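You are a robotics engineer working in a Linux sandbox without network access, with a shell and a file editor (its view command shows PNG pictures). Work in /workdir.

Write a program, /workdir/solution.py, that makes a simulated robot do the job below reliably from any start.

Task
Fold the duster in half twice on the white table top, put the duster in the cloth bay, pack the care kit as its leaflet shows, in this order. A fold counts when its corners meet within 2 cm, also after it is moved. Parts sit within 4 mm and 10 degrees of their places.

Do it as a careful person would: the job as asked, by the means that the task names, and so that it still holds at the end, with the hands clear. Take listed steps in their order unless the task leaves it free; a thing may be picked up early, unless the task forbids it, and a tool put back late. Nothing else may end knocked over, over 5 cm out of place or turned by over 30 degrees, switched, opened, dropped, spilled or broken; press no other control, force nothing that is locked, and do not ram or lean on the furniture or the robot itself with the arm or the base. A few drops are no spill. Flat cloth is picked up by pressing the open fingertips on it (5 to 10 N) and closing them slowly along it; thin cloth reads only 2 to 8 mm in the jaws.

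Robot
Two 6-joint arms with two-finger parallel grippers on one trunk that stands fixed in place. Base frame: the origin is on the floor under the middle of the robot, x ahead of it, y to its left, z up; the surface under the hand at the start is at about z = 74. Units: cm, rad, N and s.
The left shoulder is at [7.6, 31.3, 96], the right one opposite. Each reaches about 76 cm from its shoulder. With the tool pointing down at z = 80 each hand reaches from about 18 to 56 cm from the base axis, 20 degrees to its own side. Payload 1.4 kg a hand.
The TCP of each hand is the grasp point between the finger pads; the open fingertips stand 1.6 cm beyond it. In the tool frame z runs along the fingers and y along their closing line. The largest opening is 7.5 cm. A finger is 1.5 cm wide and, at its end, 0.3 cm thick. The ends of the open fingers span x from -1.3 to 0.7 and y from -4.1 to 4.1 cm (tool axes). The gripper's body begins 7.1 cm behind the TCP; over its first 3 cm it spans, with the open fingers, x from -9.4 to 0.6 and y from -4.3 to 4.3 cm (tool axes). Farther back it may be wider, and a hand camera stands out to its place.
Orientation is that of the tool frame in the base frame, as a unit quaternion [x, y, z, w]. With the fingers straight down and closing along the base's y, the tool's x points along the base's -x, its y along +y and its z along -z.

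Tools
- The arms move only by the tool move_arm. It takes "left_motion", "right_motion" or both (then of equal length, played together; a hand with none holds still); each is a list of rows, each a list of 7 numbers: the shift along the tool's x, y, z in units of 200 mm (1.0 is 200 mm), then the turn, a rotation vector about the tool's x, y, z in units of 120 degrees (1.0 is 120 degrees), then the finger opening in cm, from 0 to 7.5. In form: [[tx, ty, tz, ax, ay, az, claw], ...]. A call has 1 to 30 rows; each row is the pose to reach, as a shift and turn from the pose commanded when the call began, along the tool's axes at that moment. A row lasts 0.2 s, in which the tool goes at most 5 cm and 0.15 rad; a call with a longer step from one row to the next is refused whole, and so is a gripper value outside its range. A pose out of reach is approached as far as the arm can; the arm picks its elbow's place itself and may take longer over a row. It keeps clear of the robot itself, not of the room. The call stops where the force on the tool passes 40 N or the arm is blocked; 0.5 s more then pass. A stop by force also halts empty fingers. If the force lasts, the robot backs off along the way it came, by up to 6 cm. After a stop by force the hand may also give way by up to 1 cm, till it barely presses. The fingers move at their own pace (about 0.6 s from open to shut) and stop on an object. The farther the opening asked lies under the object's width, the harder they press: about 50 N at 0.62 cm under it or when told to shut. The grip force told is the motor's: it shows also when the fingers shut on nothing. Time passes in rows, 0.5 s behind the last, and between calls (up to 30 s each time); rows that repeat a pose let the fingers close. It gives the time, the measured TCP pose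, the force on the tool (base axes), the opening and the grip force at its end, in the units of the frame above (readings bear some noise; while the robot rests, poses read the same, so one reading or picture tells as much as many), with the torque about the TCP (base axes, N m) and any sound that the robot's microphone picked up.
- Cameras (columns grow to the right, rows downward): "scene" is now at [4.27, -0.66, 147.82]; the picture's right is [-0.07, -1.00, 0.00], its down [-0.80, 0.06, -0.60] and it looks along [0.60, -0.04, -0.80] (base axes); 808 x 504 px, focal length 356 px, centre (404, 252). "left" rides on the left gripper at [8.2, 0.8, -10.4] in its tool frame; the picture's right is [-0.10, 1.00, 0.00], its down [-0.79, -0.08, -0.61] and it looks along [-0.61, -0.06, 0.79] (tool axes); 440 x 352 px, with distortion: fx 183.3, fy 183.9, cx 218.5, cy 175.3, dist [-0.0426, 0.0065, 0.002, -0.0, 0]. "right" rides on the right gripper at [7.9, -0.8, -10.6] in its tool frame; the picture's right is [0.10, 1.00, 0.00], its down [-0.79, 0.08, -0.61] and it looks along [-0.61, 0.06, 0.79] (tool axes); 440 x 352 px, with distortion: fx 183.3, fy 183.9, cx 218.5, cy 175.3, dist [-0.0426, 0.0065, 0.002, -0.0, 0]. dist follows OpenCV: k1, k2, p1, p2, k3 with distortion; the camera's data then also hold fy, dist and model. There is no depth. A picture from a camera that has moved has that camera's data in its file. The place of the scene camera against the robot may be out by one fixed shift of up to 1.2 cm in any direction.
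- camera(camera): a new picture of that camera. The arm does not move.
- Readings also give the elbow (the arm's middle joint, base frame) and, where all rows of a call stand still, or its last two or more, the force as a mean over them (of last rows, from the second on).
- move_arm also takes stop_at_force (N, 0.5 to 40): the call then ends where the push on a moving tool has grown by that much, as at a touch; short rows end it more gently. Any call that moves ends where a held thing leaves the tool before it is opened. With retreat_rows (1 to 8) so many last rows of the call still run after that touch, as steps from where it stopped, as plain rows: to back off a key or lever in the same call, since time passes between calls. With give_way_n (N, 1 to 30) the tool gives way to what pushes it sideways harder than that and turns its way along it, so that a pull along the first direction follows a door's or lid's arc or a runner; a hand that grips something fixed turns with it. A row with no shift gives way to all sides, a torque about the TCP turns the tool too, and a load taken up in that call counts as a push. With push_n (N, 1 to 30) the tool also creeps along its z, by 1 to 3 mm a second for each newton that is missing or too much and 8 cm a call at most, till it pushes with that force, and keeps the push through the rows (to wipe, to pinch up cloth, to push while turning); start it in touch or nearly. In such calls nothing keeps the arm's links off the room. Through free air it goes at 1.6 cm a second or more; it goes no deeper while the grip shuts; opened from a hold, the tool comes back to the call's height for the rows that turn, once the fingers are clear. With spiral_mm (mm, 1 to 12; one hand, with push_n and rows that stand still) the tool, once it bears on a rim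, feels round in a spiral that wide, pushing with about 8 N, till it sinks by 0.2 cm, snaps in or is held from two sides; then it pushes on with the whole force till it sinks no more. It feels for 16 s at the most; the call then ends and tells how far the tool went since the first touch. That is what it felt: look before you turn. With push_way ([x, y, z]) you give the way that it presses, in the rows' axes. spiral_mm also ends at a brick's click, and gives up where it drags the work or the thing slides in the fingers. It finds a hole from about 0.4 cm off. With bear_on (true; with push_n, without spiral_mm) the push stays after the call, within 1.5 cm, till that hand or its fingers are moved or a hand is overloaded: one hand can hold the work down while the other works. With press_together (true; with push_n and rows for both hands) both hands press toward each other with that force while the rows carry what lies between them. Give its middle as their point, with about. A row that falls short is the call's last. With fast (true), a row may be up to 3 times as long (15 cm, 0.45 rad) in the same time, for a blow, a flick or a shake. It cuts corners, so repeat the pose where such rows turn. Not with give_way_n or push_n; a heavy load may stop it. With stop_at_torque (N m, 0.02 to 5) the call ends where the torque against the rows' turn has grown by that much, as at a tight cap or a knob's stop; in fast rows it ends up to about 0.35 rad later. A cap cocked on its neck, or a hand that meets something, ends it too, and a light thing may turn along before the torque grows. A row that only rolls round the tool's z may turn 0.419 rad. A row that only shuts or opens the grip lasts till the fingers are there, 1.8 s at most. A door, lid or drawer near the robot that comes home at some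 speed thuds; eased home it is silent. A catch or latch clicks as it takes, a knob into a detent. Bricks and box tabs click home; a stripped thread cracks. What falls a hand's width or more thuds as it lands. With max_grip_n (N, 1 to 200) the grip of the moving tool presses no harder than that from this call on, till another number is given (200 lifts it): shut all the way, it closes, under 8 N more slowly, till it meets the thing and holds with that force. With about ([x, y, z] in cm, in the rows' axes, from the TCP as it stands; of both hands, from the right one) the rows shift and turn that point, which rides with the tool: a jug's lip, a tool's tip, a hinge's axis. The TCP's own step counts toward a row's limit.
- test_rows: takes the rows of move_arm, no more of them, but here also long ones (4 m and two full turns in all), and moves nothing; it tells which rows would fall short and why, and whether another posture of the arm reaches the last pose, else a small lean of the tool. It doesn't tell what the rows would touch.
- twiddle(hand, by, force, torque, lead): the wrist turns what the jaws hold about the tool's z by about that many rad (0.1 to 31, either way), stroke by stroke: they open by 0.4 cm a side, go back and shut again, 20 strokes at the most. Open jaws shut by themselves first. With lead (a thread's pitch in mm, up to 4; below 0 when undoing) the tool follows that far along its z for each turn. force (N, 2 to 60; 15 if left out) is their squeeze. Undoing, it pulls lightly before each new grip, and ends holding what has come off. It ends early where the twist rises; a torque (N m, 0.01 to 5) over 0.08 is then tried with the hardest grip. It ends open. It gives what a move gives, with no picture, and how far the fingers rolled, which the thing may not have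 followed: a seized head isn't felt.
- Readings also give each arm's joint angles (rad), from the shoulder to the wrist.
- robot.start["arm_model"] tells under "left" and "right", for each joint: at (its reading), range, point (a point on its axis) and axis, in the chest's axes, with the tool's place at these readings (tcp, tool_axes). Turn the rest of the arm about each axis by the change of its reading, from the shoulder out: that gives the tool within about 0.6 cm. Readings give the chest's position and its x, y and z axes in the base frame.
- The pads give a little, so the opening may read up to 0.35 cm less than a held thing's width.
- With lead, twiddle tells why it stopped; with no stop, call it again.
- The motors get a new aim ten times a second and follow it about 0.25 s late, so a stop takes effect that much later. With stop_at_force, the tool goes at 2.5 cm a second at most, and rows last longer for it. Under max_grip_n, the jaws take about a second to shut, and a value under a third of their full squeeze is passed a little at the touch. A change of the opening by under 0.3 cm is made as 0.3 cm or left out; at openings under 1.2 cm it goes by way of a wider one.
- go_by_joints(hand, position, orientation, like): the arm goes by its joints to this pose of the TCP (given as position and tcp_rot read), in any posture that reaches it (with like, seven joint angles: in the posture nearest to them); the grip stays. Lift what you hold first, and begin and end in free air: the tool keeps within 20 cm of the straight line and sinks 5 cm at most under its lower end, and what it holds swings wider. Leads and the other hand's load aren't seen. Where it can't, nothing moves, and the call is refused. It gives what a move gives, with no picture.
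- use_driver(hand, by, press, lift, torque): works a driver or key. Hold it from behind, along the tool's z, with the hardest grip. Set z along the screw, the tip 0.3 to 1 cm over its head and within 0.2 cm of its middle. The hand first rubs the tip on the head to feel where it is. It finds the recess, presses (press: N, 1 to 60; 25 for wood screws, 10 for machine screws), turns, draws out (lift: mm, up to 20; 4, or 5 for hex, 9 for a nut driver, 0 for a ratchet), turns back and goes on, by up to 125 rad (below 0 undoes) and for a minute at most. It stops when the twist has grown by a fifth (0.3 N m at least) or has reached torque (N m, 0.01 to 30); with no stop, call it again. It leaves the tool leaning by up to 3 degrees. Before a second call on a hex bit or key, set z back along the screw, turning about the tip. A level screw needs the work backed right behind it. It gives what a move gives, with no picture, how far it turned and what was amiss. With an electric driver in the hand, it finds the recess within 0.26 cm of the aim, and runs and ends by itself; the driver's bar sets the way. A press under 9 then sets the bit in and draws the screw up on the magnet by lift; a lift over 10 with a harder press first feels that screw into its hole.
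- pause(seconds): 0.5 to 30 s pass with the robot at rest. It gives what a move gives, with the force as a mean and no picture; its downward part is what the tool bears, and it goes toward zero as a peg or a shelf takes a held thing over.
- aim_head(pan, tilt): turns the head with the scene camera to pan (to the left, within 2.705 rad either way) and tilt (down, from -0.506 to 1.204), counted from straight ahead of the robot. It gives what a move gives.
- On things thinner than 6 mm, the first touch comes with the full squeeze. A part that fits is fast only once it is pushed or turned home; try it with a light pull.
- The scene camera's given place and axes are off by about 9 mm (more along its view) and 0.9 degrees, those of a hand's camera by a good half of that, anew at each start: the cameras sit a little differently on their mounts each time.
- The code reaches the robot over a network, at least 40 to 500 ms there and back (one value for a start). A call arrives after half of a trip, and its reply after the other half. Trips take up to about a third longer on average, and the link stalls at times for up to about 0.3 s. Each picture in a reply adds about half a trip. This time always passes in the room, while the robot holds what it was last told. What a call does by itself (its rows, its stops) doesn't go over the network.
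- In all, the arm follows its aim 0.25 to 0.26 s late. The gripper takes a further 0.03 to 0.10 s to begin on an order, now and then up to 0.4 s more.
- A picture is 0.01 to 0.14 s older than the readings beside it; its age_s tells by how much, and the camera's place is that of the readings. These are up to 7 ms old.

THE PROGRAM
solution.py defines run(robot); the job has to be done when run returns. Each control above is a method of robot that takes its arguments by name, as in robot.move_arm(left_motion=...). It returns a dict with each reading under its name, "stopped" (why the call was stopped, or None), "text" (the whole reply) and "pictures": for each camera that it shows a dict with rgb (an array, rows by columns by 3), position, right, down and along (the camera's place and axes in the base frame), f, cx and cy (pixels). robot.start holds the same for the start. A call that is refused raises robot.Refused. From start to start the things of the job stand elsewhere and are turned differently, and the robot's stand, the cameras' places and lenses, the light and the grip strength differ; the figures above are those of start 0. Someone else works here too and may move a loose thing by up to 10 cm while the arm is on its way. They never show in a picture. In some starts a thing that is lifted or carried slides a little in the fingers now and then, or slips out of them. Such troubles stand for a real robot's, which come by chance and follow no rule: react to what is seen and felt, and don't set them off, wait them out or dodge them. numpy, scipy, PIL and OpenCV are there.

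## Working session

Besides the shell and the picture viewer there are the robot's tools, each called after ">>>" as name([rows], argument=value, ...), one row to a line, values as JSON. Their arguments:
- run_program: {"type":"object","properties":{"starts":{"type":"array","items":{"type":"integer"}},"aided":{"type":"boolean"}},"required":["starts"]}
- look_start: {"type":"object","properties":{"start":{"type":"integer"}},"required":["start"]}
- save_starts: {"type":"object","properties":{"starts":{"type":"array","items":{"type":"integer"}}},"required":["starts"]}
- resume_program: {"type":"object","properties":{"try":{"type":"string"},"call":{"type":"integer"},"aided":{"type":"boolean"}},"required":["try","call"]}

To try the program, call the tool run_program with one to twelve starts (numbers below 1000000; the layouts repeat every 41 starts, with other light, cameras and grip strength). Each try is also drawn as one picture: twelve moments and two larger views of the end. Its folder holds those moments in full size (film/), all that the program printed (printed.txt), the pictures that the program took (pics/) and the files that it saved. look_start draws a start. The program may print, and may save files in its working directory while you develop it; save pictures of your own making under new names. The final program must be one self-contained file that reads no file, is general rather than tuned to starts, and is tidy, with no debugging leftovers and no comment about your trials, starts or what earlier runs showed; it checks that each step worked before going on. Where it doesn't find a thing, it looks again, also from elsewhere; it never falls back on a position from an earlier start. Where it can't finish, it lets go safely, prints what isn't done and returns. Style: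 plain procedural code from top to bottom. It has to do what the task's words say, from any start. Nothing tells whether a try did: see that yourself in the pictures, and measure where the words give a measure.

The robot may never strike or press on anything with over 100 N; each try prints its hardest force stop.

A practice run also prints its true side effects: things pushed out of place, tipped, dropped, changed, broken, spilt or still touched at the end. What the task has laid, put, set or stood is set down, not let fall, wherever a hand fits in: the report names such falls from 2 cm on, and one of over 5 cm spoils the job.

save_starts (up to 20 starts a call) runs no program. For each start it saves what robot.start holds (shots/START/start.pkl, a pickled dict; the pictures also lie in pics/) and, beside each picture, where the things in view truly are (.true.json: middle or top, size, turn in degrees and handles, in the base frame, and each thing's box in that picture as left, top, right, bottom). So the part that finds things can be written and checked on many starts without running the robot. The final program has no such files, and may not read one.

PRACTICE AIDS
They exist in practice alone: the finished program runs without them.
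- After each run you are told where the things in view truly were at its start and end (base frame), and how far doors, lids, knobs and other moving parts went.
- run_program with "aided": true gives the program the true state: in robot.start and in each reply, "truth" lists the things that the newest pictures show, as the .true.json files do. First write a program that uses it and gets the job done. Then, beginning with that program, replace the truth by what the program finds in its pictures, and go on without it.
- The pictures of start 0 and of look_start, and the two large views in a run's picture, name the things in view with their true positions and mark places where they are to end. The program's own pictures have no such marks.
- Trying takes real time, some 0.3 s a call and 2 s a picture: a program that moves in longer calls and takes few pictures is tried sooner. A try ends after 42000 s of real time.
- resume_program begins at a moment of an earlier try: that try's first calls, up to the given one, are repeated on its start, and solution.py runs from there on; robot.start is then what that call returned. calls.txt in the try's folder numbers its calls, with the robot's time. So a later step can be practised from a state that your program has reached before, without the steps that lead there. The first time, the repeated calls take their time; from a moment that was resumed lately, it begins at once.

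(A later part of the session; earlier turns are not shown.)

```bash
cd /workdir/dev; cat e_cloth.py
```

```text
# ---------------------------------------------------------------- seeing the duster

CLOTH = 28.8
CLOTH_Z = TABLE_Z + 0.15
SPACING = 0.25


def cloth_mask(view, pale=False):
    """Which pixels show the orange duster. Seen at a flat angle it is pale; against the caddy's card it must not be."""
    view = leaving_out(view, [placed(PARTS[name]["edges"][0], pose) for name, pose in S["parts"].items()])
    caddy = np.vstack([placed(CADDY["edges"][0] * [1, 1, up], S["caddy"]) for up in (0, 1)])
    off_caddy = leaving_out(view, [caddy])["free"] > 0
    red, yellow, _ = np.moveaxis(cv2.GaussianBlur(view["tones"], (0, 0), 0.6), -1, 0)
    core = (red > 0.26) & (red < 0.72) & (yellow > np.where(off_caddy, 0.3 if pale else 0.52, 0.6))
    core = cv2.dilate(cv2.morphologyEx(np.uint8(core), cv2.MORPH_OPEN, np.ones((2, 2))), np.ones((5, 5)))
    return core * (red + yellow > np.where(off_caddy, 0.45 if pale else 0.55, 0.9)) * view["free"]


def cloth_outline(view, middle, reach, z=CLOTH_Z):
    """The duster's outline on the level z within reach of middle, anticlockwise in even steps; or None."""
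    steps = np.arange(-reach, reach, 0.125)
    places = np.stack(np.broadcast_arrays(middle[0] + steps, middle[1] + steps[:, None], z), -1)
    on_table = (np.abs(places[..., :2] - S["table"]) < TABLE_HALF + 2).all(-1)
    covered = sample(np.float32(cloth_mask(view)), project(view, places), 0) * on_table
    contours = cv2.findContours(np.uint8(cv2.GaussianBlur(covered, (0, 0), 1.0) > 0.45), cv2.RETR_EXTERNAL,
                                cv2.CHAIN_APPROX_NONE)[0]
    largest = max(contours, key=cv2.contourArea, default=None)
    if largest is None or cv2.contourArea(largest) < 12 * 64:
        return None
    points = places[largest[:, 0, 1], largest[:, 0, 0], :2]
    points = points if cv2.contourArea(largest, oriented=True) > 0 else points[::-1]
    points = sum(np.roll(points, shift, 0) for shift in (-1, 0, 1)) / 3
    way = np.append(0, np.cumsum(np.linalg.norm(np.diff(points, axis=0), axis=1)))
    return np.stack([np.interp(np.arange(0, way[-1], SPACING), way, column) for column in points.T], 1)


def area_of(outline):
    return cv2.contourArea(np.float32(outline))


def see_cloth(tag=""):
    """The duster's outline from the head; if it does not show there, from the hands that are free."""
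    view = look("scene")
    outline = cloth_outline(view, S["zone"] + [14, 0], 45)
    top(tag, view, outline)  # DEV
    for hand in SIDE:
        if outline is None and not any(map(has_cloth, SIDE)):
            views = overviews(at(S["zone"] + [8, 20 * SIDE[hand]], TABLE_Z), hand)
            outlines = [cloth_outline(view, S["zone"] + [14, 0], 45) for view in views]
            outline = max((one for one in outlines if one is not None), key=area_of, default=None)
    if outline is None:
        raise Failed("the duster is not to be found")
    return outline


def line_of(points):
    """The line through these points: a point on it, its direction, and their mean distance from it."""
    _, sizes, axes = np.linalg.svd(points - points.mean(0), full_matrices=False)
    return points.mean(0), axes[0] * np.sign(axes[0] @ (points[-1] - points[0])), sizes[1] / math.sqrt(len(points))


def leg_of(outline, corner, way, first, last):
    """The outline between two distances from a corner, anticlockwise (way 1) or clockwise."""
    return outline[(corner["index"] + int(way) * np.arange(round(first / SPACING), round(last / SPACING))) % len(outline)]


def corner_at(outline, index, first, last):
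    """The corner at this point of the outline, judged by its legs between two distances from there: its tip, the way
    into the cloth, and a flaw below 1 if it is square. Legs that begin farther off pass over a dog-ear."""
    corner = {"index": index, "tip": outline[index], "legs": last}
    (a, along_a, rough_a), (b, along_b, rough_b) = (line_of(leg_of(outline, corner, way, first, last)) for way in (1, -1))
    angle = wrap(angle_of(along_b) - angle_of(along_a))
    corner["inward"] = heading(angle_of(along_a) + angle % (2 * math.pi) / 2)
    if not 0.6 < angle < 2.5:
        return dict(corner, flaw=9.0)
    crossing = a + along_a * np.linalg.solve(np.column_stack([along_a, -along_b]), b - a)[0]
    blunt = max(0.0, norm(crossing - corner["tip"]) - first + 0.55)
    flaw = norm([(angle - math.pi / 2) / 0.5, max(rough_a, rough_b) / 0.25, blunt / 0.9, 0.6 * (first > 1)])
    return dict(corner, tip=corner["tip"] + (crossing - corner["tip"]) * (flaw < 1) * (1.0 if first > 1 else 0.5), flaw=flaw)


def corners_of(outline):
    """The corners at all points where the outline sticks out."""
    ahead, behind = np.roll(outline, -8, 0) - outline, outline - np.roll(outline, 8, 0)
    bend = np.arctan2(behind[:, 0] * ahead[:, 1] - behind[:, 1] * ahead[:, 0], (ahead * behind).sum(1))
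    sharpest = np.max([np.roll(bend, shift) for shift in range(-7, 8)], 0)
    return [min(corner_at(outline, i, 0.75, 4.75), corner_at(outline, i, 2.75, 7.0), key=lambda corner: corner["flaw"])
            for i in np.nonzero((bend == sharpest) & (bend > 0.6))[0]]


def corner_in(view, corner, reach, z=CLOTH_Z):
    """Fits a right angle to the duster in a close picture, within reach of this corner. Gives it, or None."""
    legs = corner.get("legs", 4.75)
    steps = np.arange(-reach - legs - 1.5, reach + legs + 1.5, 0.1)
    pixels = project(view, np.stack(np.broadcast_arrays(corner["tip"][0] + steps, corner["tip"][1] + steps[:, None], z), -1))
    free = sample(view["free"], pixels, 0)
    inside = cv2.GaussianBlur((2 * sample(np.float32(cloth_mask(view, True)), pixels, 0) - 1) * free, (0, 0), 2.0)
    shifts, best = grid((-reach, -reach), (reach, reach), 0.1), (0.55, None)
    lengths, depths = np.repeat(np.linspace(0.18, 0.95, 13) * legs, 6), np.tile(np.linspace(-0.75, 0.75, 6), 13)
    for turn in np.linspace(-8, 8, 13) / legs ** 2:
        a, b = (heading(angle_of(corner["inward"]) + turn + side * math.pi / 4) for side in (1, -1))
        probes = np.vstack([np.outer(lengths, a) + np.outer(depths, b), np.outer(lengths, b) + np.outer(depths, a)])
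        scores = (sample(inside, (shifts[:, None] + probes - steps[0]) / 0.1) * np.tile(np.sign(depths), 2)).mean(1)
        scores -= 0.02 * np.linalg.norm(shifts, axis=1) + 0.05 * abs(turn)
        if scores.max() > best[0]:
            shift = shifts[scores.argmax()]
            blunt = sample(inside, (shift + np.array([[0.45, 0.45], [0.8, 0.4], [0.4, 0.8]]) @ [a, b] - steps[0]) / 0.1).mean() < 0
            best = (scores.max(), dict(corner, tip=corner["tip"] + shift, inward=unit(a + b), blunt=blunt))
    found = best[1] or corner  # DEV
    keep(view, view["name"] + "_corner", [at(found["tip"] + 3 * k * heading(angle_of(found["inward"]) + s * math.pi / 4), z) for k in (0, 1) for s in (1, -1)])  # DEV
    print("corner", view["name"], "%.2f" % best[0], corner["tip"], found["tip"] - corner["tip"], "%.2f" % wrap(angle_of(found["inward"]) - angle_of(corner["inward"])), near_corner(found["tip"]), "BLUNT" * int(found.get("blunt", 0)))  # DEV
    return best[1]


def rectangle_of(outline):
    """The rectangle round an outline: its middle, its long side's heading (ahead or to the right), length and width."""
    middle, sizes, angle = cv2.minAreaRect(np.float32(outline))
    angle = wrap(math.radians(angle + 90 * (sizes[1] > sizes[0])) + math.pi / 4, math.pi) - math.pi / 4
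    return np.array(middle), angle, max(sizes), min(sizes)


def openness(outline):
    return area_of(outline) / CLOTH ** 2


# ---------------------------------------------------------------- holding the duster

# A scoop has one fingertip on the table this far outside an edge and the other on the cloth this far inside.
OUTSIDE, DEPTH = 1.2, 4.0
# The hands face each other over the edge that they hold, this far in from the corners of one layer, or of several.
INSET, SAFE_INSET = 1.4, 2.1
# Held by a hem, the duster hangs this long. One layer reads less than TWO_LAYERS between the fingers.
HANGS, TWO_LAYERS = 25.8, 0.26
# Laying an end down, the fingers trail by this angle and stop this far short of its place.
TRAIL, HELD = 0.65, 2.6
# The hands keep an edge taut by drawing this much apart.
TAUT = 0.6


class LostHold(Exception):
    """The duster is not in the fingers as it should be."""


def has_cloth(hand):
    return S["grip"][hand] < 0.5 and gap(hand) > max(0.07, S["grip"][hand] + 0.03)


def tip_of(hand):
    return placed(TIP, S["pose"][hand])


def between_hands():
    return (tip_of("left") - tip_of("right"))[:2]


def holding(hand, spot, height, R, towards=None):
    """The pose with the fingertips at this height over spot, leaning outwards as far as the reach needs."""
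    tip = at(spot, S["felt table"][hand] + height)
    axis = at(left_of(heading(bearing(hand, spot)) if towards is None else towards), 0)
    for lean in np.arange(0, 1.2, 0.025):
        leant = rot(-lean * axis) @ R
        if margin(hand, tip - leant @ TIP, leant, slice(1, 4)) > 0.1:
            break
    return tip - leant @ TIP, leant


def pitch_for(span):
    """How far two hands that face each other lean apart, with their fingertips this far from each other."""
    return max(0.22, 1.12 - 0.045 * span)


def facing(end, ahead, span, stations):
    """The ways of both hands, facing each other across a line that runs ahead to end, through stations: how far
    short of that end, how high, and how much the fingers trail."""
    along = left_of(ahead)
    return {hand: [holding(hand, end + side * span / 2 * along - short * ahead, height,
                           rot(at(along * sum(trail), 0)) @ tool(angle_of(-side * along), pitch_for(span)), ahead)
                   for short, height, *trail in stations] for hand, side in SIDE.items()}


def abreast(stations, span):
    """The same over the zone, through stations (how far from its near end, how high)."""
    return facing(S["zone"], heading(0), span, [(-x, height) for x, height in stations])


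def in_caddy_frame(spots):
    return (spots - S["caddy"][0][:2]) @ S["caddy"][1][:2, :2]


def level_at(spot):
    """How high over the table the duster rests at this spot."""
    x, y = in_caddy_frame(spot)
    if abs(x) > CADDY_HALF[0] or abs(y) > CADDY_HALF[1]:
        return 0.0
    return FLOOR_Z if x > BAY_X - BAY_HALF else FOAM_Z


def cloth_obstacles():
    """What a hand has to keep off when it reaches for the duster, which may lie on the caddy or in its bay."""
    things = obstacles(("duster", "caddy", "bay"))
    pieces = [(-11, 0, 6.35, 11, FOAM_Z - 0.6)] + [(BAY_X + 10.8 * x, 10.8 * y, 0.5 + 10.5 * abs(y), 0.5 + 10.5 * abs(x), RIM_Z)
                                                   for x, y in ((1, 0), (-1, 0), (0, 1), (0, -1))]
    for k, (x, y, half_x, half_y, height) in enumerate(pieces):
        things[k] = (chain(S["caddy"], (np.array([x, y, 0]), np.eye(3))), np.array([half_x, half_y, height]), False)
    return things


def pinching(hand, spot, yaws, pitch):
    """The first pose with both fingertips on spot, closing across one of yaws and clear of everything; or None."""
    things = cloth_obstacles()
    for yaw in yaws:
        for lean in sorted(pitch + np.arange(-0.7, 0.6, 0.1), key=lambda lean: abs(lean - pitch - 0.01)):
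            R = tool(yaw, lean)
            pose = (at(spot, TABLE_Z + level_at(spot) + 0.7 * abs(math.sin(lean))) - R @ TIP, R)
            if -0.55 < lean < 0.75 and min(margin(hand, *raised(pose, up)) for up in (0, 5)) > 0.08 and \
                    clearance(placed(hand_points(5.5), raised(pose, 0.3)), things) > 0.6 and has_room(hand, pose):
                return pose
    return None


def hold_at(hand, spot, yaws, pitch, corner=None, inward=(0.0, 0.0)):
    """A plan for a pinch, or None if the hand cannot get there. The hand's camera will aim it by the corner, and the
    finger on the inward side will keep its place."""
    pose = pinching(hand, spot, yaws, pitch)
    return pose and {"pose": pose, "spot": spot, "yaws": np.array(yaws), "pitch": pitch, "corner": corner,
                     "inward": np.array(inward)}


def corner_hold(hand, corner, way, pitch, inset, top_only):
    """The plan for scooping up the edge that leaves a corner anticlockwise (way 1) or clockwise; or only its top layer."""
    along, inward = (heading(angle_of(corner["inward"]) + turn * way) for turn in (-math.pi / 4, math.pi / 4))
    spot = corner["tip"] + along * inset + inward * (3.1 if top_only else (DEPTH - OUTSIDE) / 2)
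    return hold_at(hand, spot, angle_of(along) + np.array([0, 0.25, -0.25]), pitch, corner, inward * (not top_only))


def fit_together(holds):
    """Whether both hands can take their holds, and the poses a little higher, without meeting each other."""
    if not all(holds.values()):
        return False
    poses = {hand: holds[hand]["pose"] for hand in SIDE}
    clouds = [placed(hand_points(5.5), pose) for pose in poses.values()]
    nearer = 0.5 * unit(poses["right"][0] - poses["left"][0]) - [0, 1.2, 0]
    ways = {hand: [(poses[hand][0] + nearer * side * inward + UP * up, poses[hand][1])
                   for inward, up in ((-6, 14), (1, 14), (1, 9), (1, 5), (1, 0.5))] for hand, side in SIDE.items()}
    return cKDTree(clouds[0]).query(clouds[1])[0].min() > 2.5 and accepted(ways)


def approach(goals):
    """Takes the empty hands over everything to these poses; one after the other if they meet on the way."""
    ways = {hand: way_over(hand, goal) for hand, goal in goals.items()}
    if not travel({hand: way[:1] * (max(map(len, ways.values())) - len(way)) + way for hand, way in ways.items()}):
        withdraw([hand for hand in SIDE if not has_cloth(hand)])
        if not all(go_over(hand, goal) for hand, goal in sorted(goals.items(), key=lambda pair: -pair[1][0][0])):
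            raise LostHold


def press(frames, force):
    """Runs the rows with the fingertips pressed on what lies under them."""
    down = np.mean([R.T @ -UP for _, R, _ in frames[0].values()], 0)
    return play(frames, push_n=force, push_way=[float(v) for v in unit(down)])


def give_of(hand, pose):
    """How far a pressed arm gives: outwards, and along its fingers."""
    return 0.018 * (pose[0] - BASE[hand])[:2] + 1.3 * pose[1][:2, 2]


def bear_evenly(poses, opening, force):
    """Presses the open fingertips down at these poses and rolls the hands till both tips bear alike."""
    shifts = {hand: -give_of(hand, pose) for hand, pose in poses.items()}
    turns = {hand: at(0.025 * left_of(heading(bearing(hand, p))), 0) for hand, (p, R) in poses.items()}
    gains, levers = {hand: 0.02 for hand in poses}, {hand: 0.0 for hand in poses}
    for rows in (7, 3, 3, 3, 3, 3):
        press([{hand: (S["aim"][hand][0] + at(shifts[hand] * share, -0.04 * (k + 1)),
                       rot(turns[hand] * share) @ S["aim"][hand][1], opening) for hand in poses}
               for k, share in enumerate(np.linspace(0, 1, rows) if rows > 3 else np.ones(rows))], force)
        bearing_well = []
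        for hand, pose in poses.items():
< truncated lines 281-566 >
...econd in corners:
            between, along = first["tip"] - second["tip"], (second["index"] - first["index"]) % len(outline) * SPACING
            length, flaws = norm(between), (flaw, min(second["flaw"], 1.5))
            if unit(between)[1] > 0.5 and length > 17:
                found.append((min(length, 28) - 4 * sum(flaws) - 0.3 * (first["tip"] + second["tip"] - 2 * middle)[0],
                              by_ends, (first, second)))
                if max(flaws) < 1.1 and 24.5 < length < CLOTH + 1.2 and 21 < along < length + 1.5 and openness(outline) > 0.45:
                    merit = 65 if length > CLOTH - 1.2 else 40
                    found.append((merit - sum(flaws), by_edge, ({"left": first, "right": second},)))
    for k in range(0, len(outline), 16):
        found.append((0.0, by_point, (outline[k - 4], left_of(unit(outline[k] - outline[k - 8])))))
    return found


def spread_more(outline, chance):
    """Makes the most promising step towards a duster that hangs by one hem; chance varies the choice."""
    def rank(way):
        return chance * S["dice"].normal() - way[0] + 15 * (way[1] is not by_corner and way[1].__name__ == S["last step"])

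    for _, step, arguments in sorted(ways_to_spread(outline), key=rank):
        if step(outline, *arguments):
            S["last step"] = step.__name__
            return
    raise Failed("the duster lies out of reach")


# ---------------------------------------------------------------- folding

# How far short of the far end, and how high, the hands pass as they lay half of the duster down and turn back over it.
FOLDING = [(10.5, 20), (15, 17.3), (18.3, 14.5), (16, 11), (13, 9.2), (9.5, 6.3, 0.3 * TRAIL)]


def end_corners(end, outward, width):
    """By hand, the corners of an end of this width as they should be."""
    along = left_of(outward) * np.sign(outward[0])
    return {hand: {"tip": end + side * width / 2 * along, "inward": unit(-outward - side * along)} for hand, side in SIDE.items()}


def far_corners(end, width, z):
    """By hand, the corners of the end that lies on the table, as the hands' cameras show them."""
    return {hand: corner_in(look(hand), corner, 4.0, z) for hand, corner in end_corners(end, heading(0), width).items()}


def slip_off(way, *hands):
    """Lets go of what was laid down going this way: the upper fingers open, then the lower ones slide out."""
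    start, frames = {hand: S["aim"][hand] for hand in hands}, []
    steps = [(opening, 0, 0) for opening in (0.7, 1.4, 2.0, 2.0)] + [(2.0, ahead, 0) for ahead in np.arange(0.7, 5.0, 0.7)]
    for opening, ahead, up in steps + [(2.0, 5.3, 1.0), (2.0, 5.3, 3.5)]:
        frames.append({})
        for hand, (p, R) in start.items():
            tip = placed(TIP, (p, R)) + R[:, 1] * np.sign(R[:2, 1] @ -way) * opening / 2 + at(way * ahead, up)
            frames[-1][hand] = (*holding(hand, tip[:2], tip[2] - S["felt table"][hand], R), opening)
    play(frames)


def lay_on(end, ahead, span, height):
    """Lays the end that the hands hold on the far end."""
    carry_cloth(facing(end, ahead, span, [(HELD + 3.5, height + 2.3, TRAIL), (HELD + 0.8, height + 0.5, TRAIL)]
                       + [(HELD, height, TRAIL)] * 2), 1.2)
    for hand in SIDE: watch(hand, "down"); print(S["pose"][hand][1][:, 2], "tip-end", ((tip_of(hand)[:2] - end) @ np.array([ahead, left_of(ahead)]).T), span / 2)  # DEV
    slip_off(ahead, *SIDE)


def rub(frames, force):
    """Sets the fingers down on the duster, runs the frames with them pressed on it, and lifts them."""
    S["grip"].update({hand: frames[0][hand][2] for hand in SIDE})
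    approach({hand: raised(frames[0][hand], 4.0) for hand in SIDE})
    if play(rows_through([{hand: (p + UP * up, R, opening) for hand, (p, R, opening) in frames[0].items()}
                          for up in (1.5, 0.3, 0.3)], 2.0)):
        press([{hand: (p - at(give_of(hand, (p, R)), 0) * min(k / 4, 1), R, opening) for hand, (p, R, opening) in frame.items()}
               for k, frame in enumerate(frames[:1] * 5 + frames + frames[-1:] * 2)], force)
    for hand in SIDE: st(hand, "rubbed"); print("   off", tip_of(hand) - placed(TIP, frames[-1][hand]))  # DEV
    travel({hand: [raised(S["aim"][hand], 3.0)] for hand in SIDE}, 2.0)


def smooth(hand, corner, way, aside):
    """One fingertip pins the duster down short of this corner, the other one sweeps this way out over it."""
    spot = corner - 6.3 * way + aside
    pose = pinching(hand, spot + way, [bearing(hand, spot) + wrap(angle_of(way) + math.pi / 2 - bearing(hand, spot), math.pi)], 0.1)
    if pose is None:
        return
    R = rot(at(-left_of(way) * S.get("bias", 0.06), 0)) @ pose[1]
    outwards = R[:, 1] * np.sign(R[:2, 1] @ way)
    p = at(spot, S["felt table"][hand] + 0.5) - R @ TIP
    S["grip"][hand] = 0.6
    approach({hand: raised((p, R), 3.0)})
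    if play(rows_through([{hand: (p + UP * up, R, 0.6)} for up in (1.2, 0.3, 0.3)], 2.0)):
        openings = [0.6] * 5 + list(np.arange(1.0, 7.6, 0.5)) + [OPEN] * 2
        press([{hand: (p - at(give_of(hand, (p, R)), 0) * min(k / 6, 0.6) + outwards * (opening - 0.6) / 2, R, float(opening))}
               for k, opening in enumerate(openings)], 3)
        st(hand, "smoothed"); print("   pin off", tip_of(hand) - outwards * 3.45 - placed(TIP, (p, R)))  # DEV
    travel({hand: [raised(S["aim"][hand], 4.0)]}, 2.0)
    watch(hand, "smoothed"); print("SMOOTHED", way, layers(S["ahead"]) if S["folds"] == 2 else strip_err(S["ahead"]))  # DEV


def first_fold(span):
    """With a hem in the hands: hangs the duster, lays its lower half down towards the robot and the hem on its far
    end. Tells whether that end came to lie flat; if not, the hands still hold the duster."""
    end = np.array([max(42.5, S["zone"][0] + 14.5), S["zone"][1]])
    for _ in range(3):
        carry_cloth(abreast(hanging_stations(end[0] + 8 - S["zone"][0]), span))
        carry_cloth(facing(end, heading(0), span, [(-8, HANGS + 0.8)] * 4 + [(1, HANGS - 0.9), (5, 23)] + FOLDING), 1.5)
        far = far_corners(end, CLOTH, CLOTH_Z)
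        between = all(corner and not corner["blunt"] for corner in far.values()) and far["left"]["tip"] - far["right"]["tip"]
        print("FAR", between, norm(between), tr())  # DEV
        if abs(norm(between) - CLOTH - 0.15) < 1.05:
            end, ahead = (far["left"]["tip"] + far["right"]["tip"]) / 2, -left_of(unit(between))
            lay_on(end, ahead, span, 1.1)
            S["folds"] = 1
            samples1(end, ahead)  # DEV
            return True
    return False


def unfold(outline):
    """Takes the top layer of a first fold that has gone wrong and lays the duster out again."""
    middle, angle, length, width = rectangle_of(outline)
    ahead = heading(angle + math.pi / 2)
    holds = edge_holds(end_corners(middle + ahead * width / 2, ahead, length), SAFE_INSET, True, -1)
    print("UNFOLD")  # DEV
    if fit_together(holds):
        take_up(holds)
        lay_out(CLOTH - 4.8, HANGS - 1)


def turn_strip(outline):
    """Presses both hands on the duster that is folded once and turns it on the table till it points ahead."""
    middle, first, _, _ = rectangle_of(outline)
    goal, frames = S["zone"] + [17, -1], []
    for share in np.linspace(0, 1, 20):
        angle, centre = first * (1 - share), middle + share * (goal - middle)
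        frames.append({hand: (*holding(hand, centre - side * 9 * heading(angle), 0.5, rot([-0.3 * side * math.cos(angle), 0, 0])
                                       @ tool(angle + 0.455 - 0.925 * side)), 0) for hand, side in SIDE.items()})
    rub(frames, 4)


def left_behind(hand, corner):
    """Whether the hand's camera still shows cloth on the table where this corner lay."""
    view, outward = look(hand), -heading(angle_of(corner["inward"]) + SIDE[hand] * math.pi / 4)
    steps = grid((-0.5, 1.0), (1.5, 4.0), 0.5)
    spots = corner["tip"] + steps @ [outward, left_of(outward) * SIDE[hand]]
    pixels = project(view, np.column_stack([spots, np.full(len(spots), CLOTH_Z)]))
    covered = sample(np.float32(cloth_mask(view, True)), pixels, 0).sum() / (sample(view["free"], pixels, 0).sum() + 1)
    S["far"] = (corner["tip"], outward); sample_view(view, "got" + hand, heading(0)); print("BEHIND", hand, "%.2f" % covered)  # DEV
    return covered > 0.3


def second_fold(outline):
    """Folds the strip into a square: scoops up its near end, draws the strip into reach, and lays that end on the far
    one by the hands' cameras."""
    middle, angle, length, width = rectangle_of(outline)
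    holds = edge_holds(end_corners(middle - heading(angle) * length / 2, -heading(angle), width), SAFE_INSET, False)
    if not all(holds.values()):
        raise LostHold
    holds = take_up(holds, layers=2)
    span, here = norm(between_hands()) + TAUT / 2, (tip_of("left") + tip_of("right"))[:2] / 2
    carry_cloth(facing(here, heading(angle), span, [(-3.5, 6)]), 2.0)
    if any([left_behind(hand, hold["corner"]) for hand, hold in holds.items()]):
        print("SCOOP", gap("left"), gap("right"), "missed", tr())  # DEV
        carry_cloth({hand: [raised(hold["pose"], up) for up in (2.5, 0.7)] for hand, hold in holds.items()}, 1.5)
        let_go(*SIDE, wide=5.0)
        raise LostHold
    print("SCOOP", gap("left"), gap("right"), norm(between_hands()), tr())  # DEV
    end = np.array([max(43.0, S["table"][0] - 18), S["zone"][1]])
    carry_cloth(facing(here, heading(angle), span, [(-4, 13)]), 2.0)
    carry_cloth(facing(end, heading(0), span, [(7, 21)] + FOLDING), 1.5)
    far = far_corners(end, width, CLOTH_Z + 0.2)
    print("far", far, layers(heading(0)))  # DEV
    if not all(far.values()):
        raise LostHold
    ahead = -left_of(unit(far["left"]["tip"] - far["right"]["tip"]))
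    end = far["left"]["tip"] - left_of(ahead) * (span / 2 + SAFE_INSET) + 0.4 * ahead
    lay_on(end, ahead, span, 1.3)
    S["folds"], S["open corner"] = 2, angle_of(ahead) + math.pi / 4
    samples2(end, ahead, width)  # DEV
    withdraw(["right"])
    mark("laid")  # DEV
    tip = far["left"]["tip"]
    smooth("left", tip, ahead, -1.5 * left_of(ahead))
    smooth("left", tip, left_of(ahead), -1.5 * ahead)
    smooth("left", tip, heading(S["open corner"]), 0.0)


# ---------------------------------------------------------------- putting the duster in the bay

def diagonal_of(outline):
    """The middle of the folded duster, and the way from there to its open corner."""
    middle, angle, length, width = rectangle_of(outline)
    S["open corner"] += wrap(angle + math.pi / 4 - S["open corner"], math.pi / 2)
    out = heading(S["open corner"])
    return middle, out * (width + length) / math.sqrt(8)


def stow(outline):
    """Scoops up the corner where both creases meet, which holds all layers alike, and tows the duster into the bay."""
    middle, diagonal = diagonal_of(outline)
    inward, depth = unit(diagonal), 5.0
    hold = hold_at("right", middle - diagonal + inward * (depth - OUTSIDE) / 2,
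                   angle_of(inward) - math.pi / 2 + np.array([0, 0.2, -0.2, 0.4]), 0.1,
                   {"tip": middle - diagonal, "inward": inward}, inward)
    if hold is None:
        raise LostHold
    pose = take_up({"right": hold}, depth + OUTSIDE, 8, 4)["right"]["pose"]
    watch("right", "got"); print("GOT", layers(heading(S["open corner"] - math.pi / 4)))  # DEV
    here, bay = tip_of("right")[:2], placed(np.array([BAY_X, 0, 0]), S["caddy"])[:2]
    way = heading(angle_of(S["caddy"][1][:, 0]) - 0.87)
    swing = wrap(angle_of(way) - angle_of(-diagonal))
    approach = np.maximum(bay - 25 * way, [28, -math.inf])
    stations = [(here - 2 * unit(diagonal), 3, 0), (0.6 * here + 0.4 * approach, 3, 0.6), (approach, 3.5, 1)]
    stations += [(bay + way * gone, height, 1) for gone, height in ((-19, 6), (-14, 7), (-9, 6.5), (-1.5, 5.2))]
    carry_cloth({"right": [holding("right", spot, height, rot([0, 0, swing * share]) @ pose[1])
                           for spot, height, share in stations]}, 1.5)
    watch("right", "wall"); print("WALL", layers(heading(angle_of(-way) - math.pi / 4)))  # DEV
    carry_cloth({"right": [holding("right", bay + way * gone, height, rot([0, 0, swing]) @ pose[1])
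                           for gone, height in ((2, 3.2), (5.5, 1.6))]}, 1.2)
    R = S["aim"]["right"][1]
    play([{"right": (*holding("right", bay + way * (5.5 + opening / 2), 1.6, R), opening)} for opening in (0.6, 1.2, 1.8, 2.4, 3.0, 3.0)])
    travel({"right": [(S["aim"]["right"][0] - R[:, 2] * 5, R), raised(S["aim"]["right"], 8.0)]}, 2.0)
    S["folds"], S["open corner"] = 3, angle_of(-way)


def corner_view(hand, outline):
    """A close picture of the folded duster's open corner, from outside and above."""
    middle, diagonal = diagonal_of(outline)
    spot = middle + diagonal - 2.5 * unit(diagonal)
    S["grip"][hand] = OPEN
    yaw = bearing(hand, spot) + np.clip(wrap(angle_of(-diagonal) - bearing(hand, spot)), -1.85, 1.85)
    go_over(hand, holding(hand, spot, 3.0 + 4 * level_at(spot), tool(yaw, 0.0)))
    return look(hand)


def is_strip(outline):
    _, _, length, width = rectangle_of(outline)
    print("is_strip", width, length, area_of(outline) / (width * length))  # DEV
    return 13.9 < width < 15.7 and 28 < length < 31.5 and area_of(outline) > 0.9 * width * length


def is_square(outline):
    _, _, length, width = rectangle_of(outline)
    print("is_square", width, length, area_of(outline) / (width * length))  # DEV
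    return 13.5 < width and length < 16.3 and area_of(outline) > 0.84 * width * length


def is_in_bay(outline):
    return np.abs(in_caddy_frame(outline) - [BAY_X, 0]).max() < BAY_HALF + 0.6


# ---------------------------------------------------------------- the cloth's place

def choose_zone():
    """The middle of the near end of the patch of table on which the duster is spread."""
    x, y = S["table"]
    S["zone"] = np.array([max(25.0, x - 33), max(y + 1.5, -3.0)])
    S["felt table"] = {hand: TABLE_Z for hand in SIDE}


def in_zone(spots, extra=0.0):
    x, y = (spots - S["zone"]).T
    return (x < 40 + extra) & (y < 25 + extra)


def note_duster(outline):
    (x, y), sizes, angle = cv2.minAreaRect(np.float32(outline))
    S["duster"] = ((np.array([x, y, TABLE_Z]), rot([0, 0, math.radians(angle)])), np.append(sizes, 4.4) / 2, False)


def clear_zone():
    """Stands the parts that are in the duster's way farther to the left."""
    for _ in range(16):
        check_parts()
        extra = {name: 5.0 if name == "bottle" else PARTS[name]["size"][0] / 2 - 1 for name in S["parts"]}
        names = [name for name, pose in S["parts"].items() if in_zone(pose[0][:2], extra[name])]
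        names.sort(key=lambda name: (name != "bottle", norm(S["parts"][name][0][:2] - BASE["left"][:2])))
        if not any(shift_part("left", name, S["zone"] + [8, 40], lambda spots: ~in_zone(spots, extra[name] + 1.5))
                   for name in names):
            print("zone left with", names)  # DEV
            break
        park("left")
```

```bash
cd /workdir/dev; sed -n 278,570p e_cloth.py
```

```text
               for k, share in enumerate(np.linspace(0, 1, rows) if rows > 3 else np.ones(rows))], force)
        bearing_well = []
        for hand, pose in poses.items():
            axis = unit(np.cross(pose[1][:, 1], UP))
            twist, load = axis @ S["last"][hand + "_wrist_torque"], S["last"][hand + "_ft_force"][2]
            lever = np.clip(100 * twist / max(load, 3.0) / (opening / 2), -1, 1)
            gains[hand] *= 0.55 if lever * levers[hand] < -0.1 else 1.0
            shifts[hand], turns[hand] = 0.5 * (placed(TIP, pose) - tip_of(hand))[:2], gains[hand] * lever * axis
            levers[hand] = lever
            bearing_well.append(abs(lever) < 0.45 and load > 0.7 * force)
            print("   bear", hand, "%.2f" % lever, load, -2 * shifts[hand])  # DEV
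        if all(bearing_well):
            break
    for hand, pose in poses.items():
        S["felt table"][hand] = TABLE_Z + np.clip((tip_of(hand) - placed(TIP, pose))[2] - 0.1, -0.7, 0.7)


def closing(hand, inward, openings):
    """The hand's poses while its fingers close, the one on the inward side keeping its place."""
    p, R = S["aim"][hand]
    inner = R[:, 1] * np.sign(R[:2, 1] @ inward) / 2 * S.get("share", 1)
    return [(p + inner * (openings[0] - now) - UP * 0.04 * (k + 1), R, float(now)) for k, now in enumerate(openings)]


def pinch(holds, opening, force):
    """Pinches up the cloth as planned and lifts it a little."""
    poses = {hand: hold["pose"] for hand, hold in holds.items()}
    if not play(rows_through([{hand: (*raised(pose, up), opening) for hand, pose in poses.items()} for up in (3.0, 1.2, 0.8)], 3.0)):
        raise LostHold
    behind = {hand: np.clip(S["aim"][hand][0] - S["pose"][hand][0], -0.8, 0.8) for hand in poses}
    play([{hand: (p + behind[hand] * [1, 1, 0.5] + UP * 0.5, R, opening) for hand, (p, R) in poses.items()}] * 2)
    bear_evenly(poses, opening, force)
    shut = S.get("shut", {"left": 0, "right": 0})
    down = {hand: tip_of(hand) - placed(TIP, pose) for hand, pose in poses.items()}  # DEV
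    for _ in range(3):
        opening = min(opening, max(map(gap, poses)))
        openings = [opening] + list(np.arange(opening - 0.4, 0.5, -0.4))
        rows = [closing(hand, holds[hand]["inward"], openings + [shut[hand]] * 2) for hand in poses]
        if press([dict(zip(poses, frame)) for frame in zip(*rows)], force):
            break
    S["grip"].update({hand: shut[hand] for hand in poses})
    print("   shut", [(gap(hand), S["last"][hand + "_gripper_force"]) for hand in poses])  # DEV
    got = {hand: tip_of(hand) - placed(TIP, pose) for hand, pose in poses.items()}  # DEV
    play(rows_through([{hand: (*raised(S["aim"][hand], 4.0), shut[hand]) for hand in poses}] * 2, 2.0))
    resync(*poses)
    for hand in poses: print("   pinch", hand, placed(TIP, poses[hand])[:2], "down", down[hand], "got", got[hand], "gap", gap(hand), S["last"][hand + "_gripper_force"], near_corner(tip_of(hand)[:2]))  # DEV


def aimed(hand, hold, layers):
    """The same plan after a look with the hand's camera; None if the duster is no longer there, or its corner is
    not found where several layers are to be taken."""
    view, corner, spot = look(hand), hold["corner"], hold["spot"]
    z = CLOTH_Z + 0.1 * (layers - 1) + level_at(spot)
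    seen = corner and corner_in(view, corner, 2.5, z)
    if seen is None:
        pixels = project(view, np.column_stack([grid(spot - 3.5, spot + 3.5, 0.5), np.full(225, z)]))
        covered = sample(np.float32(cloth_mask(view, True)), pixels, 0).sum()
        return hold if covered >= 0.15 * sample(view["free"], pixels, 0).sum() and layers == 1 else None
    turn = wrap(angle_of(seen["inward"]) - angle_of(corner["inward"]))
    R = rot([0, 0, turn])[:2, :2]
    return hold_at(hand, seen["tip"] + R @ (spot - corner["tip"]), hold["yaws"] + turn, hold["pitch"], seen, R @ hold["inward"])


def hovering(hold):
    """The pose over a hold from which the hand's camera also sees its corner."""
    p, R = hold["pose"]
    return p + at(0.3 * (hold["corner"]["tip"] - hold["spot"]) if hold["corner"] else (0, 0), 5.0), R


def take_up(holds, opening=DEPTH + OUTSIDE, force=6, layers=1):
    """The hands go to their holds and pinch up the duster; one that gets nothing tries again. Gives the holds taken."""
    S["grip"].update({hand: opening for hand in holds})
    approach({hand: hovering(hold) for hand, hold in holds.items()})
    hands = list(holds)
    for _ in range(3):
        holds = dict(holds, **{hand: aimed(hand, holds[hand], layers) for hand in hands})
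        if not all(holds.values()):
            break
        pinch({hand: holds[hand] for hand in hands}, opening, force)
        hands = [hand for hand in holds if not has_cloth(hand)]
        if not hands:
            return holds
        opening += 0.6 * (layers == 1)
        play([{hand: (*hovering(holds[hand]), opening) for hand in hands}] * 3)
    raise LostHold


def carry_cloth(ways, step=3.0):
    """Takes the hands that hold the duster along their ways. After a stop they go on if they still hold it."""
    frames = rows_through(frames_along(ways, step))
    for _ in range(4):
        if play(frames) or not all(map(has_cloth, ways)):
            break
        nearest = np.argmin([sum(norm(frame[hand][0] - S["pose"][hand][0]) for hand in ways) for frame in frames])
        frames = frames[min(nearest + 2, len(frames) - 1):]
    if not all(has_cloth(hand) and norm(way[-1][0] - S["pose"][hand][0]) < 8 for hand, way in ways.items()):
        raise LostHold


def let_go(*hands, wide=3.0):
    """Opens the fingers close over the table and lifts them off the cloth."""
    play([{hand: (*raised(S["aim"][hand], 0.05 * k), wide * min(k, 5) / 5) for hand in hands} for k in range(1, 7)])
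    travel({hand: [raised(S["aim"][hand], 7.0)] for hand in hands}, step=2.5)


def withdraw(hands=tuple(SIDE)):
    """Takes the hands up and apart, then out of the head's view."""
    ways = {}
    for hand in hands:
        p, R = S["aim"][hand]
        if abs(p[1]) < 40:
            away = p + [max(0.0, 28 - p[0]), 8 * SIDE[hand], 7 * (p[2] < 92)]
            ways[hand] = [(away, wrist_pose(hand, away, wrist_angles(hand, p, R)))]
    if ways:
        travel(ways)
    park(*hands)


def trailing_way(hand):
    """A way that lifts the duster off the table and draws it across the zone, so that its farthest corner trails."""
    side, here = SIDE[hand], tip_of(hand)[:2]
    first, last = S["zone"] + [7, -16 * side], S["zone"] + [12, 18 * side]
    way = [(here, 8 + 2 * level_at(here)), (0.6 * here + 0.4 * (S["zone"] + [12, 0]), 28), (first + [2, 6 * side], 39), (first, 39),
           (0.9 * first + 0.1 * last, 34), (0.1 * first + 0.9 * last, 4), (last, 2)]
    return [holding(hand, spot, height, tool(-0.7 * side, 0.3)) for spot, height in way]


def lay_aside():
    """After a mishap: lays down in the zone what a hand still holds, and takes the hands away."""
    resync(*SIDE)
    holders = [hand for hand in SIDE if has_cloth(hand)]
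    high = any(tip_of(hand)[2] > TABLE_Z + 8 for hand in holders)
    if len(holders) == 2 and high:
        travel(abreast([(2, 20), (20, 2)], max(11.0, norm(between_hands()) - 1)))
    empty = [hand for hand in SIDE if hand not in holders]
    S["grip"].update({hand: 3.0 for hand in empty})
    withdraw(empty)
    if len(holders) == 1 and high:
        travel({holders[0]: trailing_way(holders[0])})
    if holders:
        travel({hand: [raised(S["aim"][hand], min(0.0, TABLE_Z + level_at(tip_of(hand)[:2]) + 2 - tip_of(hand)[2]))]
                for hand in holders})
        let_go(*holders)
    withdraw()


# ---------------------------------------------------------------- spreading the duster

def hanging_stations(x):
    """Stations that lift the duster from where the hands hold it till it hangs free at x."""
    here = (tip_of("left") + tip_of("right"))[0] / 2 - S["zone"][0]
    return [(0.85 * here + 0.15 * x, 13), (0.4 * here + 0.6 * x, 25), (x, HANGS + 4)]


def lay_out(span, length=None):
    """Lifts the duster by both hands and lays it down going away from the robot, so that its lower end trails.
    If it is not known how it hangs, the hands first draw it taut."""
    first = 21.0 - S["zone"][0] if length else -4.0
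    carry_cloth(abreast(hanging_stations(first), span))
    while span - norm(between_hands()) < 1.2 and span < 40 and not length:
        span += 2.5
        carry_cloth(abreast([(first, HANGS + 4)], span))
    if not length:
        span = norm(between_hands())
        length = HANGS - 6 * (span > 31)
    print("taut at", round(norm(between_hands()), 1), gap("left"), gap("right"), tr())  # DEV
    # The lower end first only grazes the table, so that it trails and does not tuck under.
    carry_cloth(abreast([(first, length + 0.8)] * 4 + [(5, length - 0.9), (9, length - 3), (length + 3, 2.2)], span), 2.0)
    let_go("left", "right")
    S["trailing"] = S["zone"]


def edge_holds(corners, inset, top_only, way=1):
    """The plans for both hands at the corners of an edge that faces the robot (way 1) or away from it."""
    pitch = pitch_for(norm(corners["left"]["tip"] - corners["right"]["tip"]) - 2 * inset)
    return {hand: corner_hold(hand, corner, way * SIDE[hand], pitch, inset, top_only) for hand, corner in corners.items()}


def by_edge(outline, corners):
    """Hangs the duster by the corners of an edge. If that is a whole hem, it is folded in half; else laid out."""
    top_only = openness(outline) < 0.6
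    holds = edge_holds(corners, SAFE_INSET if top_only else INSET, top_only)
    if not fit_together(holds):
        return False
    top("edge", pts=[hold["spot"] for hold in holds.values()], outline=outline); print("EDGE", top_only)  # DEV
    if not top_only and norm(corners["left"]["tip"] - corners["right"]["tip"]) > 27.6: mark("edge%d" % _N[0])  # DEV
    seen = [hold["corner"] for hold in take_up(holds).values()]
    length = norm(seen[0]["tip"] - seen[1]["tip"])
    whole = not top_only and length > CLOTH - 0.6 and not any(corner.get("blunt", True) for corner in seen)
    whole = whole or S.get("lenient") and length > 27.5  # DEV
    span = norm(between_hands())
    print("   edge %.2f span %.2f" % (length, span), whole, gap("left"), gap("right"))  # DEV
    if not (whole and max(map(gap, SIDE)) < TWO_LAYERS and first_fold(span + TAUT)):
        lay_out(span, HANGS - top_only)
    return True


def turn_out(near, far, holds, mirrored):
    """The near hand takes a corner, the other one the edge beside it. They hang the duster and lay it out sideways,
    so that the corner's other edge comes to face the robot."""
    take_up(holds)
    side, span = SIDE[near], np.clip(norm(between_hands()), 17.0, 19.5)
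    across, out = heading(-0.44 * side), heading(1.13 * side)
    inner = np.array([max(30.0, S["zone"][0] + 3), max(-10.0, S["table"][1] - 7) if near == "left" else 10.0])
    start, way = (inner - out * 2, out) if mirrored else (inner + out * (HANGS + 3), -out)

    def ways(stations):
        return {near: [holding(near, spot, height, tool(angle_of(across), 0.3)) for spot, height in stations],
                far: [holding(far, spot + span * across, max(height, 3.5), tool(bearing(far, spot + span * across)))
                      for spot, height in stations]}

    carry_cloth({hand: [raised(S["aim"][hand], 8.0)] for hand in SIDE})
    carry_cloth(ways([(start + 8 * way + [2, 0], HANGS + 6), (start, HANGS + 6)]))
    stations = ((0, HANGS + 1.5), (2, HANGS - 1), (HANGS + 1, 3.5), (HANGS + 4, 0.8))
    carry_cloth(ways([(start + way * gone, height) for gone, height in stations]))
    let_go(*SIDE, wide=5.0)
    S["trailing"] = start


def by_corner(outline, corner, way):
    """Takes a square corner and the straight edge that leaves it this way round."""
    leg = leg_of(outline, corner, way, 0, 26)
    near, far = sorted(SIDE, key=lambda hand: SIDE[hand] * (leg[81] - corner["tip"])[1])
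    at_corner = corner_hold(near, corner, way, 0.3, SAFE_INSET, openness(outline) < 0.6)
    for k in (81, 89, 73, 95) if at_corner else ():
        spot = leg[k] + 3.0 * way * left_of(unit(leg[k + 8] - leg[k - 8]))
        holds = {near: at_corner, far: hold_at(far, spot, bearing(far, spot) + np.array([0, 0.5, -0.5, 1, -1]), 0.0)}
        if fit_together(holds):
            top("turn", pts=[hold["spot"] for hold in holds.values()], outline=outline); print("TURN", near, way)  # DEV
            turn_out(near, far, holds, way != SIDE[near])
            return True
    return False


def end_hold(hand, end, other):
    """The plan for pinching a point that sticks out, facing the other hand."""
    along = other - end["tip"]
    inward = unit(end["inward"] + 0.3 * unit(along))
    return hold_at(hand, end["tip"] + 2.7 * inward, [angle_of(inward + weight * unit(along)) for weight in (0.5, 2, 9)],
                   pitch_for(norm(along) - 4))


def by_ends(outline, left, right):
    """Takes two points that stick out and lays the duster out between them."""
    holds = {"left": end_hold("left", left, right["tip"]), "right": end_hold("right", right, left["tip"])}
    if not fit_together(holds):
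        return False
    top("ends", pts=[hold["spot"] for hold in holds.values()], outline=outline); print("ENDS")  # DEV
    take_up(holds)
    lay_out(max(norm(between_hands()) - 1, 15.0))
    return True


def by_point(outline, edge, inward):
    """One hand takes the top layer near the border and draws the duster across the zone. The other one takes the
    corner that trails, and both lay it out."""
    for hand in sorted(SIDE, key=lambda hand: norm(edge - BASE[hand][:2]) + 15 * SIDE[hand] * inward[1]):
        hold = hold_at(hand, edge + 4.2 * inward, angle_of(inward) + np.array([0, 0.5, -0.5, math.pi, 1, -1]), 0.1)
        if hold:
            break
    else:
        return False
    top("trail", pts=[hold["spot"]], outline=outline); print("TRAIL")  # DEV
    take_up({hand: hold}, 4.6)
    carry_cloth({hand: trailing_way(hand)}, 3.5)
    other, held = other_hand(hand), tip_of(hand)[:2]
    tail = max(corners_of(see_cloth("tail")), key=lambda end: norm(end["tip"] - held), default=None)
    hold = tail and norm(tail["tip"] - held) > 18 and end_hold(other, tail, held)
    if hold and gap(hand) < 0.45:
        take_up({other: hold})
        lay_out(max(norm(between_hands()) - 1, 15.0))
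    else:
        let_go(hand)
        S["trailing"] = tail["tip"] if tail else S["zone"]
    return True


def ways_to_spread(outline):
    """What the duster might be taken by: (merit, the step, its arguments)."""
    corners, middle, is_open, found = corners_of(outline), outline.mean(0), openness(outline) > 0.33, []
    for first in corners:
        from_tail, flaw = norm(first["tip"] - S["trailing"]), min(first["flaw"], 1.5)
        found.append((8 + 25 * (not is_open) + 0.5 * norm(first["tip"] - middle) - 0.2 * from_tail - 2 * flaw, by_point,
                      (first["tip"], unit(first["inward"] + unit(middle - first["tip"])))))
        for way in (1, -1):
            rough = line_of(leg_of(outline, first, way, 1, 21))[2]
            if flaw < 1 and rough < 0.55 and is_open:
                found.append((39 - 8 * flaw - 0.3 * from_tail - 10 * rough, by_corner, (first, way)))
        for second in corners:
            between, along = first["tip"] - second["tip"], (second["index"] - first["index"]) % len(outline) * SPACING
            length, flaws = norm(between), (flaw, min(second["flaw"], 1.5))
            if unit(between)[1] > 0.5 and length > 17:
                found.append((min(length, 28) - 4 * sum(flaws) - 0.3 * (first["tip"] + second["tip"] - 2 * middle)[0],
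```

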